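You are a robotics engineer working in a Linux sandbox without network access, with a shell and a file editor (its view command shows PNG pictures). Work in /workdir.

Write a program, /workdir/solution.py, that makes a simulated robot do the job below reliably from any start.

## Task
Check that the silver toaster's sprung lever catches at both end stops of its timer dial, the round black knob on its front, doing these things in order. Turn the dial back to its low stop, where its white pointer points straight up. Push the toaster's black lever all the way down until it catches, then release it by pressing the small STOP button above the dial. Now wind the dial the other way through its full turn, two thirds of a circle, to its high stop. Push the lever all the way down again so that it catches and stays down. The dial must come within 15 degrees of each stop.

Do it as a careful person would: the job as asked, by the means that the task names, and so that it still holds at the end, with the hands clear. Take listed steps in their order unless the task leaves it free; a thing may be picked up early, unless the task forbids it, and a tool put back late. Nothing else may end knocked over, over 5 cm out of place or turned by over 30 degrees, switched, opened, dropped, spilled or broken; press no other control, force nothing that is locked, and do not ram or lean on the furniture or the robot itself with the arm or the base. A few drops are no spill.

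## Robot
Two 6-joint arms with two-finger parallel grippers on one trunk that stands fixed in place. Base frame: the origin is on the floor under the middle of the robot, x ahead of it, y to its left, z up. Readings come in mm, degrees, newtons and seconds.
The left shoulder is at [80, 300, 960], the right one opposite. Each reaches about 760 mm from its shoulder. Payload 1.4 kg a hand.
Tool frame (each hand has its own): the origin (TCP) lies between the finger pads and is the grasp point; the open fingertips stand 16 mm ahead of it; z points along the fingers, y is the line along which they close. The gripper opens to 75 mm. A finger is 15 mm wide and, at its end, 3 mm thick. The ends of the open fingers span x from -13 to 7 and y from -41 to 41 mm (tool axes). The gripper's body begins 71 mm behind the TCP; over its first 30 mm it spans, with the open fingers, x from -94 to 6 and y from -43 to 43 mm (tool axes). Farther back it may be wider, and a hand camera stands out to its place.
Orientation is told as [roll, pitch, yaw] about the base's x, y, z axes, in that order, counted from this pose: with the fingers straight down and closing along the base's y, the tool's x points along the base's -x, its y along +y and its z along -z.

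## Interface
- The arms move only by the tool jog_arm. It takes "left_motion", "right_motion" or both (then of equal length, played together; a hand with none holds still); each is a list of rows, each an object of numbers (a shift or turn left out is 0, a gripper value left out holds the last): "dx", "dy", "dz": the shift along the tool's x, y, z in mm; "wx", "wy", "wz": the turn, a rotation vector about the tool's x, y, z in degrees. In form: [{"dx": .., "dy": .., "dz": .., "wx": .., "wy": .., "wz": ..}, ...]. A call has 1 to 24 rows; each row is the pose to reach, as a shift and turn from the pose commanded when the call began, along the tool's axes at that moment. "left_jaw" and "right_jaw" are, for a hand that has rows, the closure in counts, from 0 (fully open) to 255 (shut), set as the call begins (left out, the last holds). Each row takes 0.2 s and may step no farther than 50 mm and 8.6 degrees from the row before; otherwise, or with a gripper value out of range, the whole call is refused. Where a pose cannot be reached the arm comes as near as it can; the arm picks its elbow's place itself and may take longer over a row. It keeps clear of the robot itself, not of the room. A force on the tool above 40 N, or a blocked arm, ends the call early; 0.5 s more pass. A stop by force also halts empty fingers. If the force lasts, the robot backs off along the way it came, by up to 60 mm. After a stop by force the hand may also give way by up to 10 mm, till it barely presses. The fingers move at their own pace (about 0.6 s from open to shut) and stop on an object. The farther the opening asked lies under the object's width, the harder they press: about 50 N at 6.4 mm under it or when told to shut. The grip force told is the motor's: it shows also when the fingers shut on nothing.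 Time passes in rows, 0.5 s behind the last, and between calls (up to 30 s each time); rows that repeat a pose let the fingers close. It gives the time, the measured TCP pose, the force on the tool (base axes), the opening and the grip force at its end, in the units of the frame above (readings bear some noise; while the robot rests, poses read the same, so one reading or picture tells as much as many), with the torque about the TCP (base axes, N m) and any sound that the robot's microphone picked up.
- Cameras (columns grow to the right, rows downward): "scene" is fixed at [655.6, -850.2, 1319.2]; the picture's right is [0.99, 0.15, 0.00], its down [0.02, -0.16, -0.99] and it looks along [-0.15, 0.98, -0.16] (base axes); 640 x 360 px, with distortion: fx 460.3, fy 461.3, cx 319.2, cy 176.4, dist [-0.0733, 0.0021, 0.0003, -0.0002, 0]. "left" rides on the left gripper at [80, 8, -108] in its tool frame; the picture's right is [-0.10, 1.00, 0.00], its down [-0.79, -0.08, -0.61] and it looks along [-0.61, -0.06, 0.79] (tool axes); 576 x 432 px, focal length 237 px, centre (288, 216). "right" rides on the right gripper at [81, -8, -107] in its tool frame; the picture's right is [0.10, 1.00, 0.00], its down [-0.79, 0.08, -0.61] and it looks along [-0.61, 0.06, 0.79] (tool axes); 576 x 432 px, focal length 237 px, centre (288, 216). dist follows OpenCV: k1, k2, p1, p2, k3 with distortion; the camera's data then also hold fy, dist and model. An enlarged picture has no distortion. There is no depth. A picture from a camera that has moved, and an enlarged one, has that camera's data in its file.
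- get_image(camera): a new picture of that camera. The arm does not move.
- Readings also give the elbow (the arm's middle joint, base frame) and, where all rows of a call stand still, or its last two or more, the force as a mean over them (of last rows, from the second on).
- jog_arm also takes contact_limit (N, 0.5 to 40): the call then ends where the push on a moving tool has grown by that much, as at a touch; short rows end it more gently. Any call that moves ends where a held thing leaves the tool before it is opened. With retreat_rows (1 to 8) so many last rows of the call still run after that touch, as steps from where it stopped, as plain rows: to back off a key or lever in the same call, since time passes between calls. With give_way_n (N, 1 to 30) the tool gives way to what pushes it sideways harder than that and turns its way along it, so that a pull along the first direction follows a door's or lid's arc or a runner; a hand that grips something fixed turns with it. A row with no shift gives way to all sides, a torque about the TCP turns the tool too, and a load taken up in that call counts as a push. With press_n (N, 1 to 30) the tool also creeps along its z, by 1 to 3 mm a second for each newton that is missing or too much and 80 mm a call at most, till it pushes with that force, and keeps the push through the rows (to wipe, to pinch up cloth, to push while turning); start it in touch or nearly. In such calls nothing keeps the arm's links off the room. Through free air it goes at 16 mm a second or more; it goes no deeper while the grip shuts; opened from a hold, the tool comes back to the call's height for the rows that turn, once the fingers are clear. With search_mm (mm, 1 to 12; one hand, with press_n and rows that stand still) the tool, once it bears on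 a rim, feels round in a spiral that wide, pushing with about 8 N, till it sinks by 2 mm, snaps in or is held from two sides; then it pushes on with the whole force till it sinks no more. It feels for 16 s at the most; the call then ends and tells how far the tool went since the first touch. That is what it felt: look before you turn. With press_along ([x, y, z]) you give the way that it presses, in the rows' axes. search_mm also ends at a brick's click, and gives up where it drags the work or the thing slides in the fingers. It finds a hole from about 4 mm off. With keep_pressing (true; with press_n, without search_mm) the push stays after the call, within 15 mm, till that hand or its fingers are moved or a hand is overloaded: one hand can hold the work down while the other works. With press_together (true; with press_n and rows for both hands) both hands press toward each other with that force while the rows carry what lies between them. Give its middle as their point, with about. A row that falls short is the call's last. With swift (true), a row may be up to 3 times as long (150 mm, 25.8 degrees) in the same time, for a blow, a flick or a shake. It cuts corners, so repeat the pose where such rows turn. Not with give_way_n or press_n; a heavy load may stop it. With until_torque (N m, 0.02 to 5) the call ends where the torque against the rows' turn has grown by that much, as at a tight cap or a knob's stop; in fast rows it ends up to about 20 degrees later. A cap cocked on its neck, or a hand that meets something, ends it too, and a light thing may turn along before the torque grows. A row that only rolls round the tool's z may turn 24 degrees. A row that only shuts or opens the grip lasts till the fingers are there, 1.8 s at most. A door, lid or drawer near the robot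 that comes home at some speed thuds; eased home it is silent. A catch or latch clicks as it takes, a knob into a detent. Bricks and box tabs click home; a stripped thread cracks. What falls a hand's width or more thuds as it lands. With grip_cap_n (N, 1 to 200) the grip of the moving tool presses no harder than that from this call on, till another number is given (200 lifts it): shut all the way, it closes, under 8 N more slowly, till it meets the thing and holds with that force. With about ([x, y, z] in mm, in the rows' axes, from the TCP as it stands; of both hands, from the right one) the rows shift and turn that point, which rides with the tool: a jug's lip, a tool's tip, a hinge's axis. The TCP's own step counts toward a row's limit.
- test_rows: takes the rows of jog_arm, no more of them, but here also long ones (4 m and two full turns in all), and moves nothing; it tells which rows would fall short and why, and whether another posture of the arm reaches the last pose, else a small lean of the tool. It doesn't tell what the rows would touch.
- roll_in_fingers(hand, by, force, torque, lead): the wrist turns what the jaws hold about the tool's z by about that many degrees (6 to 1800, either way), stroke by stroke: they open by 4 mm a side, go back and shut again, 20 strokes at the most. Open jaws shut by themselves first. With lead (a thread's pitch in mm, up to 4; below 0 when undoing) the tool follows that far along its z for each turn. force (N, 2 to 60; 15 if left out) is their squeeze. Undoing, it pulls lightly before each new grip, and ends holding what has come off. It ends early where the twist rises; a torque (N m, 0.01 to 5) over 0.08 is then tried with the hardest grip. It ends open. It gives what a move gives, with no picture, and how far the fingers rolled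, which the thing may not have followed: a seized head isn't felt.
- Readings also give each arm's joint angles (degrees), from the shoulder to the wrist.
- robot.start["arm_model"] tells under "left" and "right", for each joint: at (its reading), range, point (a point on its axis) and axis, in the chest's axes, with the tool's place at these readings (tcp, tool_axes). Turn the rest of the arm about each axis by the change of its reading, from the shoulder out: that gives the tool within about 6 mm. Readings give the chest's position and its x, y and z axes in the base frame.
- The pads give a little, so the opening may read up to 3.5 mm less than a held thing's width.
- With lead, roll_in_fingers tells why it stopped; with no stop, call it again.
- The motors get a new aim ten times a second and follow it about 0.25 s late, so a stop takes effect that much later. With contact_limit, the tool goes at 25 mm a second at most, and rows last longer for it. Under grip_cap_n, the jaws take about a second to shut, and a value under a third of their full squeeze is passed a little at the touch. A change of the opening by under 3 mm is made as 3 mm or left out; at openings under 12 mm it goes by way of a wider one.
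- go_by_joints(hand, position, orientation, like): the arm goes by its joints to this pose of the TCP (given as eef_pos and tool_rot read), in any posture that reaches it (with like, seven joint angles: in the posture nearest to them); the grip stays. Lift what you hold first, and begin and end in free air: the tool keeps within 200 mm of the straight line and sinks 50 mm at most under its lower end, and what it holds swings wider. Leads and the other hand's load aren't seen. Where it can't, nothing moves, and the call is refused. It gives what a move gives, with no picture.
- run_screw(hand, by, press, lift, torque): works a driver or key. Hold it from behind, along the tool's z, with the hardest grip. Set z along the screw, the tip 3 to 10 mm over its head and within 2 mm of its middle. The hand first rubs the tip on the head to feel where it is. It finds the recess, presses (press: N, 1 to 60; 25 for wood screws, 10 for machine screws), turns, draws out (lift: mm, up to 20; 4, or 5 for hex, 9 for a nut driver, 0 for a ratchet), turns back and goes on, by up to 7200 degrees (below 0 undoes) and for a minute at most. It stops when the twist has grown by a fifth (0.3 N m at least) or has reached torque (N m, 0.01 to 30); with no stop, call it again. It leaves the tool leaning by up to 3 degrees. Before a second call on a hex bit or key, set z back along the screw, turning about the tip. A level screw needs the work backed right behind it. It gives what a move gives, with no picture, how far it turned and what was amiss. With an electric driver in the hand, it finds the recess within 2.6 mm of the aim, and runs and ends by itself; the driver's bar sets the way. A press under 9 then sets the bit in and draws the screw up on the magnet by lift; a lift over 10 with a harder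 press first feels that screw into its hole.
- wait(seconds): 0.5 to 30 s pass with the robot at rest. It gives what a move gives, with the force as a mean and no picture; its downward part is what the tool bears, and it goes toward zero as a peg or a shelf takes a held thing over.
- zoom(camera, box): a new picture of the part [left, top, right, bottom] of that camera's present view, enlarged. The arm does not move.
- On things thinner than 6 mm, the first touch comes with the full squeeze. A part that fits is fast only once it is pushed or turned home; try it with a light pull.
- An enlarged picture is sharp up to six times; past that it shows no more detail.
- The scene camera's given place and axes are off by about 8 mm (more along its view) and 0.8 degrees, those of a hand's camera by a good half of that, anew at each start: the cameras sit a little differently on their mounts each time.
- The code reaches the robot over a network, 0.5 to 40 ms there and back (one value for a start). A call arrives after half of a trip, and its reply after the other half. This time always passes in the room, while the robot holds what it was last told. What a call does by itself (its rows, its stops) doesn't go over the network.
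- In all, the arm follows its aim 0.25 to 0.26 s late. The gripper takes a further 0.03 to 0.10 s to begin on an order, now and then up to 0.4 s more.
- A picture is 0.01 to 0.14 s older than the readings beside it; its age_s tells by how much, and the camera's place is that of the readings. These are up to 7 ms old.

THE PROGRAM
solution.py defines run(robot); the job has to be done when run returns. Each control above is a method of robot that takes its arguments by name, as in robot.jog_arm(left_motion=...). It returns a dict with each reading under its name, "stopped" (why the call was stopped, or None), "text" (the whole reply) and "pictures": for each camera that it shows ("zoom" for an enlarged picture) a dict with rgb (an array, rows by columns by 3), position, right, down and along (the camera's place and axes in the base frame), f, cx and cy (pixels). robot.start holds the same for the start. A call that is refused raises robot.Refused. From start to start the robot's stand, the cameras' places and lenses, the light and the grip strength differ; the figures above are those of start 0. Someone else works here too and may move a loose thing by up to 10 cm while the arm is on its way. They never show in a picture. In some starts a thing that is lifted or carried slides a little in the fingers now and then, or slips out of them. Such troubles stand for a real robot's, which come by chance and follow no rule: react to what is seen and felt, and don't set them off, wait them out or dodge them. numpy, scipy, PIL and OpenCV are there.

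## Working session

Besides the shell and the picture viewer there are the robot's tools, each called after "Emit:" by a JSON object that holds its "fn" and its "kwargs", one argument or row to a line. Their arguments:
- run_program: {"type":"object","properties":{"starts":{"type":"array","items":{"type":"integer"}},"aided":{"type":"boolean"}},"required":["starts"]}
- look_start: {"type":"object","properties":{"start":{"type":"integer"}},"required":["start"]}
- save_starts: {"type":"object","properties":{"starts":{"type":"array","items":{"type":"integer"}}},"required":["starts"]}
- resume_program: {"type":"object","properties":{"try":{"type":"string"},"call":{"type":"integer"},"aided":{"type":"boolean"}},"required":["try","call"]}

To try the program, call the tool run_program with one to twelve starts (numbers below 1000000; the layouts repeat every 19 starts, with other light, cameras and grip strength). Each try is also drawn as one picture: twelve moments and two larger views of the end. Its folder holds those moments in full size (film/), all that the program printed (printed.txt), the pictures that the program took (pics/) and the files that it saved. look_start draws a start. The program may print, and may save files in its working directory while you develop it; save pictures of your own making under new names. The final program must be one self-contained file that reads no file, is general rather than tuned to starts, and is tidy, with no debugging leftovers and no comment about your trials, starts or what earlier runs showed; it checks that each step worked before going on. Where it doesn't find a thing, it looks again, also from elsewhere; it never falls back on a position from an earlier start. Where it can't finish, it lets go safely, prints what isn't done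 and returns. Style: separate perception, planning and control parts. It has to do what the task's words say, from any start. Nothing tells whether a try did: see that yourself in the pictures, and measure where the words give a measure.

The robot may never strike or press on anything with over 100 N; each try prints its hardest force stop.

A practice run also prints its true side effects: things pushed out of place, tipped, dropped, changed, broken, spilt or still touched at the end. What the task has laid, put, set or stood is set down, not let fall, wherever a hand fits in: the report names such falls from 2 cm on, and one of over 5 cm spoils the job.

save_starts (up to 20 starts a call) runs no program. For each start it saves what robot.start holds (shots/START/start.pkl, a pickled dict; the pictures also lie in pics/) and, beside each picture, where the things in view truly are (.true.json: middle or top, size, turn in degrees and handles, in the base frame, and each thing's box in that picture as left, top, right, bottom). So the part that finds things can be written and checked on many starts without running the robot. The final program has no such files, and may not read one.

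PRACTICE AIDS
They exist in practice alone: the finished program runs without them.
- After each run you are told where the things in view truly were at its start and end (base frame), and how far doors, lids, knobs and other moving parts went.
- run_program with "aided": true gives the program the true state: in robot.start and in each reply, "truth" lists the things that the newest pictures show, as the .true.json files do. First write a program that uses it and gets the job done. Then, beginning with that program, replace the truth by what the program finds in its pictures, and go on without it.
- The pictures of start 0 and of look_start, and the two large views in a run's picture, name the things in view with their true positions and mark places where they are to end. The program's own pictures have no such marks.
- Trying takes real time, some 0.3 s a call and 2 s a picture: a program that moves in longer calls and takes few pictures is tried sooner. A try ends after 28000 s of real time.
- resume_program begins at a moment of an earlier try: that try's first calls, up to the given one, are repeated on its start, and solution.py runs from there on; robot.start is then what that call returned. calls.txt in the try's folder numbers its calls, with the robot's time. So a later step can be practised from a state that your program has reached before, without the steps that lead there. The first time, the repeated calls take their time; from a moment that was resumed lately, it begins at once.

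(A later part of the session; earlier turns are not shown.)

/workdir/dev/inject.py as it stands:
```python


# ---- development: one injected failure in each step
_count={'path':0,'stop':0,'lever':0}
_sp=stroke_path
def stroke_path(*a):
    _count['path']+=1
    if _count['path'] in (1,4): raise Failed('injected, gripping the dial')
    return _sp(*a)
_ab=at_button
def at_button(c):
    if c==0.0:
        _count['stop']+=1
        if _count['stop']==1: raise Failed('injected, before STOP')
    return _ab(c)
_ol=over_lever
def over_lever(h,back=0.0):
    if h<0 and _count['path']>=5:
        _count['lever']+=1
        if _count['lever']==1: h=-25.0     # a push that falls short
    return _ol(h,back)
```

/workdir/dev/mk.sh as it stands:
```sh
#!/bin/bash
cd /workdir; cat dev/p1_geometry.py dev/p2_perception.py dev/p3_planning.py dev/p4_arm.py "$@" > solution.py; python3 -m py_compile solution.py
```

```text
truly, at the end (base frame, mm): browning dial middle [642.0, 47.0, 971.0], turned to 239.9 degrees (shut 0.0, open 240.0); toaster lever middle [734.0, 103.0, 999.0], slid to 54.5 (shut 0.0, open 55.0); toaster cancel button middle [645.0, 47.0, 1026.0], slid to -0.0 (shut 0.0, open 2.0); dishwasher power button middle [375.0, -349.0, 752.0], slid to -0.0 (shut 0.0, open 2.0); dishwasher start button middle [375.0, -409.0, 752.0], slid to -0.0 (shut 0.0, open 2.0); dishwasher program dial middle [373.0, -582.0, 762.0], turned to -0.0 degrees (shut 0.0, open 240.0); toaster middle [790.0, 92.0, 1016.0], turned -90.0 degrees; left hot plate knob middle [657.0, -175.0, 944.0], turned to 0.0 degrees (shut 0.0, open 165.0); right hot plate knob middle [657.0, -360.0, 944.0], turned to 0.0 degrees (shut 0.0, open 165.0); leftover egg roll middle [609.0, 420.0, 934.0],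 turned -90.0 degrees; red kettle middle [794.0, -195.0, 1075.0], turned -28.0 degrees; kettle lid middle [805.0, -175.0, 1112.0], turned -28.0 degrees; side plate middle [630.0, 420.0, 924.0], turned -90.0 degrees; leftover egg roll middle [647.0, 420.0, 934.0], turned -90.0 degrees; dishwasher door middle [403.0, -434.0, 496.0], turned to -0.0 degrees (shut 0.0, open 88.0)
truly, parts that move: browning dial turns from 0 (shut) to 240 (open) degrees: 100 at the start, -0 to 240 on the way, 239.9 at the end; toaster lever slides from 0 (shut) to 55 (open) mm: -0 at the start, -0 to 54.9 on the way, 54.5 at the end; toaster cancel button slides from 0 (shut) to 2 (open) mm: -0 at the start, -0 to 2.5 on the way, -0 at the end; dishwasher power button slides from 0 (shut) to 2 (open) mm: -0 at the start, -0 to -0 on the way, -0 at the end; dishwasher start button slides from 0 (shut) to 2 (open) mm: -0 at the start, -0 to -0 on the way, -0 at the end; dishwasher program dial turns from 0 (shut) to 240 (open) degrees: -0 at the start, -0 to -0 on the way, -0 at the end; right hot plate knob turns from 0 (shut) to 165 (open) degrees: 0 at the start, 0 to 0 on the way, 0 at the end; left hot plate knob turns from 0 (shut) to 165 (open) degrees: 0 at the start, 0 to 0 on the way, 0 at the end
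Done: the lever caught at both end stops of the dial.

start 891597: the program ran to its end; ended at 185 s after 101 calls; force stops 0; side effects: none; picture: runs/015_start891597/film.png
truly, at the start (base frame, mm): browning dial middle [642.0, 47.0, 971.0], turned to 100.0 degrees (shut 0.0, open 240.0); toaster lever middle [734.0, 103.0, 1054.0], slid to -0.0 (shut 0.0, open 55.0); toaster cancel button middle [645.0, 47.0, 1026.0], slid to -0.0 (shut 0.0, open 2.0); dishwasher power button middle [375.0, -349.0, 752.0], slid to -0.0 (shut 0.0, open 2.0); dishwasher start button middle [375.0, -409.0, 752.0], slid to -0.0 (shut 0.0, open 2.0); dishwasher program dial middle [373.0, -582.0, 762.0], turned to -0.0 degrees (shut 0.0, open 240.0); leftover egg roll middle [609.0, 420.0, 934.0], turned -90.0 degrees; side plate middle [630.0, 420.0, 924.0], turned -90.0 degrees; right hot plate knob middle [657.0, -360.0, 944.0], turned to 0.0 degrees (shut 0.0, open 165.0); leftover egg roll middle [647.0, 420.0, 934.0], turned -90.0 degrees; left hot plate knob middle [657.0, -175.0, 944.0], turned to 0.0 degrees (shut 0.0, open 165.0); dishwasher door middle [403.0, -434.0, 496.0], turned to -0.0 degrees (shut 0.0, open 88.0)
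truly, at the end (base frame, mm): browning dial middle [642.0, 47.0, 971.0], turned to 240.0 degrees (shut 0.0, open 240.0); toaster lever middle [734.0, 103.0, 999.0], slid to 54.5 (shut 0.0, open 55.0); toaster cancel button middle [645.0, 47.0, 1026.0], slid to -0.0 (shut 0.0, open 2.0); dishwasher power button middle [375.0, -349.0, 752.0], slid to -0.0 (shut 0.0, open 2.0); dishwasher start button middle [375.0, -409.0, 752.0], slid to -0.0 (shut 0.0, open 2.0); dishwasher program dial middle [373.0, -582.0, 762.0], turned to -0.0 degrees (shut 0.0, open 240.0); left hot plate knob middle [657.0, -175.0, 944.0], turned to 0.0 degrees (shut 0.0, open 165.0); toaster middle [790.0, 92.0, 1016.0], turned -90.0 degrees; right hot plate knob middle [657.0, -360.0, 944.0], turned to 0.0 degrees (shut 0.0, open 165.0); leftover egg roll middle [609.0, 420.0, 934.0], turned -90.0 degrees; red kettle middle [794.0, -195.0, 1075.0], turned -28.0 degrees; kettle lid middle [805.0, -175.0, 1112.0], turned -28.0 degrees; side plate middle [630.0, 420.0, 924.0], turned -90.0 degrees; leftover egg roll middle [647.0, 420.0, 934.0], turned -90.0 degrees; dishwasher door middle [403.0, -434.0, 496.0], turned to -0.0 degrees (shut 0.0, open 88.0)
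truly, parts that move: browning dial turns from 0 (shut) to 240 (open) degrees: 100 at the start, -0 to 240 on the way, 240 at the end; toaster lever slides from 0 (shut) to 55 (open) mm: -0 at the start, -0 to 54.9 on the way, 54.5 at the end; toaster cancel button slides from 0 (shut) to 2 (open) mm: -0 at the start, -0 to 2.2 on the way, -0 at the end; dishwasher power button slides from 0 (shut) to 2 (open) mm: -0 at the start, -0 to -0 on the way, -0 at the end; dishwasher start button slides from 0 (shut) to 2 (open) mm: -0 at the start, -0 to -0 on the way, -0 at the end; dishwasher program dial turns from 0 (shut) to 240 (open) degrees: -0 at the start, -0 to -0 on the way, -0 at the end; right hot plate knob turns from 0 (shut) to 165 (open) degrees: 0 at the start, 0 to 0 on the way, 0 at the end; left hot plate knob turns from 0 (shut) to 165 (open) degrees: 0 at the start, 0 to 0 on the way, 0 at the end
Done: the lever caught at both end stops of the dial.
```

```bash
cd /workdir; ls runs/015_start950632/pics | head -70 | tr '\n' ' '; echo; cat runs/015_start950632/calls.txt | awk '{printf "%s:%s:%s ", $1,$2,substr($4,1,2)}'; echo; cat runs/015_start950632/printed.txt | head
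```

```text
000_left.json 000_left.png 000_right.json 000_right.png 000_scene.json 000_scene.png 001_zoom.json 001_zoom.png 006_left.json 006_left.png 010_zoom.json 010_zoom.png 012_zoom.json 012_zoom.png 016_zoom.json 016_zoom.png 019_zoom.json 019_zoom.png 021_zoom.json 021_zoom.png 024_zoom.json 024_zoom.png 026_zoom.json 026_zoom.png 037_zoom.json 037_zoom.png 039_zoom.json 039_zoom.png 042_zoom.json 042_zoom.png 048_zoom.json 048_zoom.png 051_zoom.json 051_zoom.png 053_zoom.json 053_zoom.png 060_zoom.json 060_zoom.png 065_zoom.json 065_zoom.png 067_zoom.json 067_zoom.png 070_zoom.json 070_zoom.png 072_zoom.json 072_zoom.png 074_zoom.json 074_zoom.png 085_zoom.json 085_zoom.png 088_zoom.json 088_zoom.png 091_zoom.json 091_zoom.png 093_zoom.json 093_zoom.png 096_zoom.json 096_zoom.png 098_zoom.json 098_zoom.png 100_zoom.json 100_zoom.png 112_zoom.json 112_zoom.png 114_zoom.json 114_zoom.png 116_zoom.json 116_zoom.png 122_zoom.json 122_zoom.png 
1:0.0:zo 2:2.6:jo 3:7.0:jo 4:7.7:go 5:7.7:ge 6:18.9:jo 7:20.6:jo 8:20.6:zo 9:22.7:jo 10:22.7:zo 11:25.2:jo 12:27.1:jo 13:27.1:zo 14:31.0:jo 15:31.0:zo 16:34.9:jo 17:34.9:zo 18:36.6:jo 19:36.6:zo 20:38.8:jo 21:38.9:zo 22:41.7:jo 23:46.8:jo 24:47.8:jo 25:49.1:jo 26:49.8:go 27:52.1:jo 28:54.1:jo 29:54.1:zo 30:56.5:jo 31:56.6:zo 32:58.5:jo 33:58.5:zo 34:62.5:jo 35:67.9:jo 36:68.6:jo 37:70.3:jo 38:70.3:zo 39:73.3:jo 40:73.3:zo 41:75.0:jo 42:75.0:zo 43:77.0:jo 44:78.0:jo 45:78.9:jo 46:80.2:jo 47:81.8:jo 48:81.8:zo 49:84.1:jo 50:89.4:jo 51:89.5:zo 52:93.3:jo 53:93.3:zo 54:97.0:jo 55:97.0:zo 56:99.0:jo 57:99.0:zo 58:101.0:jo 59:101.0:zo 60:103.8:jo 61:109.0:jo 62:109.9:jo 63:111.2:jo 64:112.0:go 65:114.3:jo 66:119.7:jo 67:119.7:zo 68:121.7:jo 69:125.8:jo 70:125.8:zo 71:130.1:jo 72:130.1:zo 73:134.2:jo 74:134.2:zo 75:138.1:jo 76:138.1:zo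 77:139.8:jo 78:139.8:zo 79:141.8:jo 80:141.8:zo 81:145.4:jo 82:150.8:jo 83:154.6:jo 84:155.5:jo 85:156.8:jo 86:157.6:go 87:159.9:jo 88:164.2:jo 89:164.2:zo 90:166.8:jo 91:166.8:zo 92:168.5:jo 93:168.6:zo 94:172.3:jo 95:177.6:jo 96:178.4:jo 97:180.3:jo 98:180.3:zo 99:183.0:jo 100:183.1:zo 101:185.6:jo 
Done: the lever caught at both end stops of the dial.
```

```bash
cd /workdir; cat > dev/order.py <<'E'
import sys,glob,cv2,numpy as np
rows=[]
for run in sys.argv[2:]:
    calls=[l.split() for l in open(run+'/calls.txt') if l.strip()]
    shots=[(int(c[0]),float(c[1])) for c in calls if c[3] in('zoom','get_image')]
    pics=sorted(p for p in glob.glob(run+'/pics/*.png') if '/000_' not in p)
    assert len(shots)==len(pics),(run,len(shots),len(pics))
    # first picture after the first three-move gap following the low-stop check = lever lifted off
    goj=[int(c[0]) for c in calls if c[3]=='go_by_joints']
    idx=[i for i,(n,t) in enumerate(shots) if n>goj[1]]
    low=idx[0]
    k=[i for i in idx if shots[i][1]-shots[i-1][1]>9 and i>low][0]
    after=[i for i in idx if i>k+1 and shots[i][0]-shots[i-1][0]>=5][0]
    ims=[]
    for i,name in((k+1,'latched'),(after,'after STOP'),(len(pics)-1,'end')):
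        im=cv2.resize(cv2.imread(pics[i]),(288,216))
        cv2.putText(im,f'{run.split("start")[1]} {name} {shots[i][1]:.0f}s',(4,208),0,.5,(0,255,255),1,cv2.LINE_AA); ims.append(im)
    rows.append(np.hstack(ims))
rows+= [rows[0]*0]*(len(rows)%2)
cv2.imwrite(sys.argv[1],np.vstack([np.hstack(rows[i:i+2]) for i in range(0,len(rows),2)]))
E
python3 dev/order.py pics/order15.png runs/015_*
```

```text
(no output)
```

View /workdir/pics/order15.png

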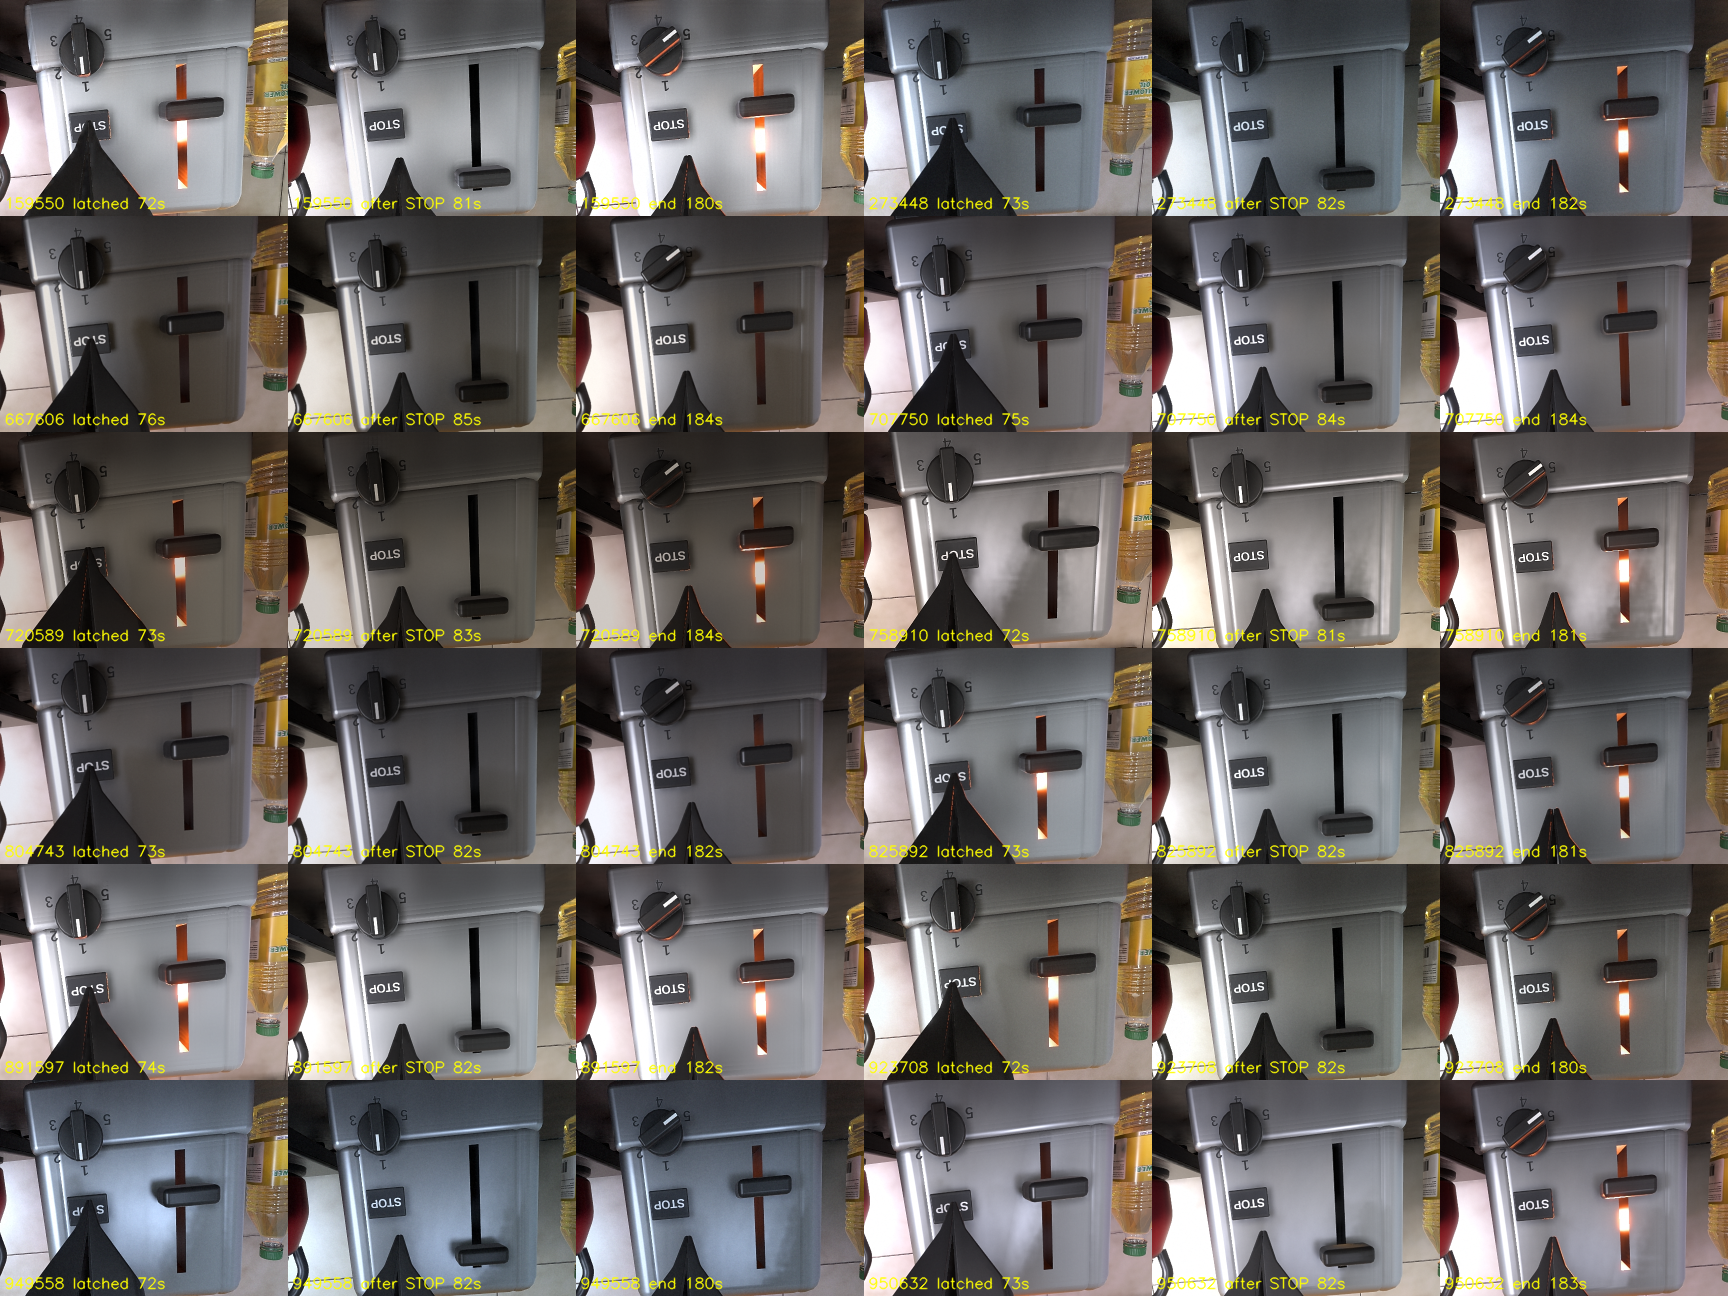

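```bash
cd /workdir; sed -i "s/if _count\['lever'\]==1: h=-25.0/if _count['lever']<=2: h=-25.0/" dev/inject.py; tail -7 dev/inject.py; dev/mk.sh dev/p5_job.py dev/rec.py dev/inject.py
```

```text
    return _ab(c)
_ol=over_lever
def over_lever(h,back=0.0):
    if h<0 and _count['path']>=5:
        _count['lever']+=1
        if _count['lever']<=2: h=-25.0     # a push that falls short
    return _ol(h,back)
```

Emit:
{"fn": "run_program", "kwargs": {
  "starts": [10,12]
}}

```text
start 10: the program ran to its end; ended at 362 s after 212 calls; force stops 0; side effects: none; picture: runs/016_start10/film.png
truly, at the start (base frame, mm): browning dial middle [592.0, -3.0, 971.0], turned to 100.0 degrees (shut 0.0, open 240.0); toaster lever middle [684.0, 53.0, 1054.0], slid to -0.0 (shut 0.0, open 55.0); toaster cancel button middle [595.0, -3.0, 1026.0], slid to -0.0 (shut 0.0, open 2.0); dishwasher power button middle [325.0, -399.0, 752.0], slid to -0.0 (shut 0.0, open 2.0); dishwasher start button middle [325.0, -459.0, 752.0], slid to -0.0 (shut 0.0, open 2.0); leftover egg roll middle [559.0, 370.0, 934.0], turned -90.0 degrees; side plate middle [580.0, 370.0, 924.0], turned -90.0 degrees; leftover egg roll middle [597.0, 370.0, 934.0], turned -90.0 degrees; left hot plate knob middle [607.0, -225.0, 944.0], turned to 0.0 degrees (shut 0.0, open 165.0); right hot plate knob middle [607.0, -410.0, 944.0], turned to 0.0 degrees (shut 0.0, open 165.0); dishwasher door middle [353.0, -484.0, 496.0], turned to -0.0 degrees (shut 0.0, open 88.0)
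truly, at the end (base frame, mm): browning dial middle [592.0, -2.0, 971.0], turned to 240.0 degrees (shut 0.0, open 240.0); toaster lever middle [684.0, 53.0, 999.0], slid to 54.5 (shut 0.0, open 55.0); toaster cancel button middle [595.0, -2.0, 1026.0], slid to -0.0 (shut 0.0, open 2.0); dishwasher power button middle [325.0, -399.0, 752.0], slid to -0.0 (shut 0.0, open 2.0); dishwasher start button middle [325.0, -459.0, 752.0], slid to -0.0 (shut 0.0, open 2.0); left hot plate knob middle [607.0, -225.0, 944.0], turned to 0.0 degrees (shut 0.0, open 165.0); toaster middle [740.0, 43.0, 1016.0], turned -90.0 degrees; right hot plate knob middle [607.0, -410.0, 944.0], turned to 0.0 degrees (shut 0.0, open 165.0); leftover egg roll middle [559.0, 370.0, 934.0], turned -90.0 degrees; red kettle middle [744.0, -245.0, 1075.0], turned -28.0 degrees; kettle lid middle [755.0, -225.0, 1112.0], turned -28.0 degrees; side plate middle [580.0, 370.0, 924.0], turned -90.0 degrees; leftover egg roll middle [597.0, 370.0, 934.0], turned -90.0 degrees; dishwasher door middle [353.0, -484.0, 496.0], turned to -0.0 degrees (shut 0.0, open 88.0)
truly, parts that move: browning dial turns from 0 (shut) to 240 (open) degrees: 100 at the start, -0 to 240 on the way, 240 at the end; toaster lever slides from 0 (shut) to 55 (open) mm: -0 at the start, -0 to 54.9 on the way, 54.5 at the end; toaster cancel button slides from 0 (shut) to 2 (open) mm: -0 at the start, -0 to 1.9 on the way, -0 at the end; dishwasher power button slides from 0 (shut) to 2 (open) mm: -0 at the start, -0 to -0 on the way, -0 at the end; dishwasher start button slides from 0 (shut) to 2 (open) mm: -0 at the start, -0 to -0 on the way, -0 at the end; left hot plate knob turns from 0 (shut) to 165 (open) degrees: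 0 at the start, 0 to 0 on the way, 0 at the end; right hot plate knob turns from 0 (shut) to 165 (open) degrees: 0 at the start, 0 to 0 on the way, 0 at the end; dishwasher door turns from 0 (shut) to 88 (open) degrees: -0 at the start, -0 to -0 on the way, -0 at the end
mount [ 4.   1.4  2.1 -0.2  0.  -0.2]
search [(0.94, 460), (0.94, 457), (0.94, 457), (0.69, 345), (0.64, 328), (0.63, 315)] [598.5  -9.5 977.1  -4.7   3.5   0.8]
Trouble in turning the dial to its low stop: injected, gripping the dial
search [(0.94, 439), (0.93, 436), (0.93, 435), (0.73, 342), (0.72, 334), (0.69, 325)] [599.8  -8.1 977.   -4.7   3.3   0.9]
Trouble in latching the lever and releasing it with STOP: injected, before STOP
search [(0.97, 318), (0.97, 318), (0.97, 318), (0.63, 208), (0.57, 181), (0.54, 177)] [600.7  -8.9 977.2  -4.9   2.7  -1.2]
      ! 90 148.4 None ['heard: pop, click']
      ! 109 176.4 None ['heard: pop, click']
Trouble in winding the dial to its high stop: injected, gripping the dial
search [(0.94, 432), (0.93, 430), (0.93, 430), (0.7, 319), (0.67, 309), (0.65, 298)] [598.8  -9.9 977.3  -4.7   3.4   1. ]
Trouble in latching the lever again: the lever didn't catch
search [(0.94, 432), (0.94, 432), (0.94, 432), (0.69, 334), (0.68, 327), (0.65, 315)] [598.6  -9.8 977.6  -4.6   3.8   0.3]
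Done: the lever caught at both end stops of the dial.

start 12: the program ran to its end; ended at 358 s after 206 calls; force stops 0; side effects: none; picture: runs/016_start12/film.png
truly, at the start (base frame, mm): browning dial middle [642.0, 47.0, 971.0], turned to 100.0 degrees (shut 0.0, open 240.0); toaster lever middle [734.0, 103.0, 1054.0], slid to -0.0 (shut 0.0, open 55.0); toaster cancel button middle [645.0, 47.0, 1026.0], slid to -0.0 (shut 0.0, open 2.0); dishwasher power button middle [375.0, -349.0, 752.0], slid to -0.0 (shut 0.0, open 2.0); dishwasher start button middle [375.0, -409.0, 752.0], slid to -0.0 (shut 0.0, open 2.0); dishwasher program dial middle [373.0, -582.0, 762.0], turned to -0.0 degrees (shut 0.0, open 240.0); leftover egg roll middle [609.0, 420.0, 934.0], turned -90.0 degrees; side plate middle [630.0, 420.0, 924.0], turned -90.0 degrees; right hot plate knob middle [657.0, -360.0, 944.0], turned to 0.0 degrees (shut 0.0, open 165.0); left hot plate knob middle [657.0, -175.0, 944.0], turned to 0.0 degrees (shut 0.0, open 165.0); dishwasher door middle [403.0, -434.0, 496.0], turned to -0.0 degrees (shut 0.0, open 88.0)
truly, at the end (base frame, mm): browning dial middle [642.0, 48.0, 971.0], turned to 240.0 degrees (shut 0.0, open 240.0); toaster lever middle [734.0, 103.0, 999.0], slid to 54.5 (shut 0.0, open 55.0); toaster cancel button middle [645.0, 48.0, 1026.0], slid to -0.0 (shut 0.0, open 2.0); dishwasher power button middle [375.0, -349.0, 752.0], slid to -0.0 (shut 0.0, open 2.0); dishwasher start button middle [375.0, -409.0, 752.0], slid to -0.0 (shut 0.0, open 2.0); dishwasher program dial middle [373.0, -582.0, 762.0], turned to -0.0 degrees (shut 0.0, open 240.0); left hot plate knob middle [657.0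, -175.0, 944.0], turned to 0.0 degrees (shut 0.0, open 165.0); toaster middle [790.0, 93.0, 1016.0], turned -90.0 degrees; right hot plate knob middle [657.0, -360.0, 944.0], turned to 0.0 degrees (shut 0.0, open 165.0); leftover egg roll middle [609.0, 420.0, 934.0], turned -90.0 degrees; red kettle middle [794.0, -195.0, 1075.0], turned -28.0 degrees; kettle lid middle [805.0, -175.0, 1112.0], turned -28.0 degrees; side plate middle [630.0, 420.0, 924.0], turned -90.0 degrees; leftover egg roll middle [647.0, 420.0, 934.0], turned -90.0 degrees; dishwasher door middle [403.0, -434.0, 496.0], turned to -0.0 degrees (shut 0.0, open 88.0)
truly, parts that move: browning dial turns from 0 (shut) to 240 (open) degrees: 100 at the start, -0 to 240 on the way, 240 at the end; toaster lever slides from 0 (shut) to 55 (open) mm: -0 at the start, -0 to 54.9 on the way, 54.5 at the end; toaster cancel button slides from 0 (shut) to 2 (open) mm: -0 at the start, -0 to 2.5 on the way, -0 at the end; dishwasher power button slides from 0 (shut) to 2 (open) mm: -0 at the start, -0 to -0 on the way, -0 at the end; dishwasher start button slides from 0 (shut) to 2 (open) mm: -0 at the start, -0 to -0 on the way, -0 at the end; dishwasher program dial turns from 0 (shut) to 240 (open) degrees: -0 at the start, -0 to -0 on the way, -0 at the end; right hot plate knob turns from 0 (shut) to 165 (open) degrees: 0 at the start, 0 to 0 on the way, 0 at the end; left hot plate knob turns from 0 (shut) to 165 (open) degrees: 0 at the start, 0 to 0 on the way, 0 at the end
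mount [ 7.1  3.5 -6.5 -0.4  0.1 -0.1]
search [(0.95, 463), (0.95, 463), (0.95, 463), (0.95, 462), (0.6, 201), (0.59, 193)] [649.4  48.4 982.5  -2.3   0.1   2.4]
Trouble in turning the dial to its low stop: injected, gripping the dial
search [(0.96, 403), (0.96, 399), (0.95, 394), (0.74, 298), (0.72, 304), (0.71, 298)] [649.8  50.  982.2  -2.4   1.2   1.1]
Trouble in latching the lever and releasing it with STOP: injected, before STOP
search [(0.98, 414), (0.96, 409), (0.96, 409), (0.55, 180), (0.54, 183), (0.5, 231)] [649.5  48.2 982.5  -2.5   1.7   2.6]
      ! 83 142.8 None ['heard: pop, click']
      ! 102 170.7 None ['heard: pop']
      ! 103 171.6 None ['heard: click']
Trouble in winding the dial to its high stop: injected, gripping the dial
search [(0.97, 393), (0.97, 391), (0.97, 388), (0.56, 259), (0.53, 250), (0.52, 247)] [649.7  48.2 982.3  -2.4   2.5   2.9]
Trouble in latching the lever again: the lever didn't catch
search [(0.96, 382), (0.95, 382), (0.95, 379), (0.52, 234), (0.51, 237), (0.47, 231)] [648.5  48.2 982.3  -2.4   1.4  -1.2]
Done: the lever caught at both end stops of the dial.
```

```bash
cd /workdir; dev/mk.sh dev/p5_job.py; md5sum solution.py dev/final_candidate2.py
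```

```text
92c9f993b9e0c81a73fc9836f2b130d5  solution.py
92c9f993b9e0c81a73fc9836f2b130d5  dev/final_candidate2.py
```

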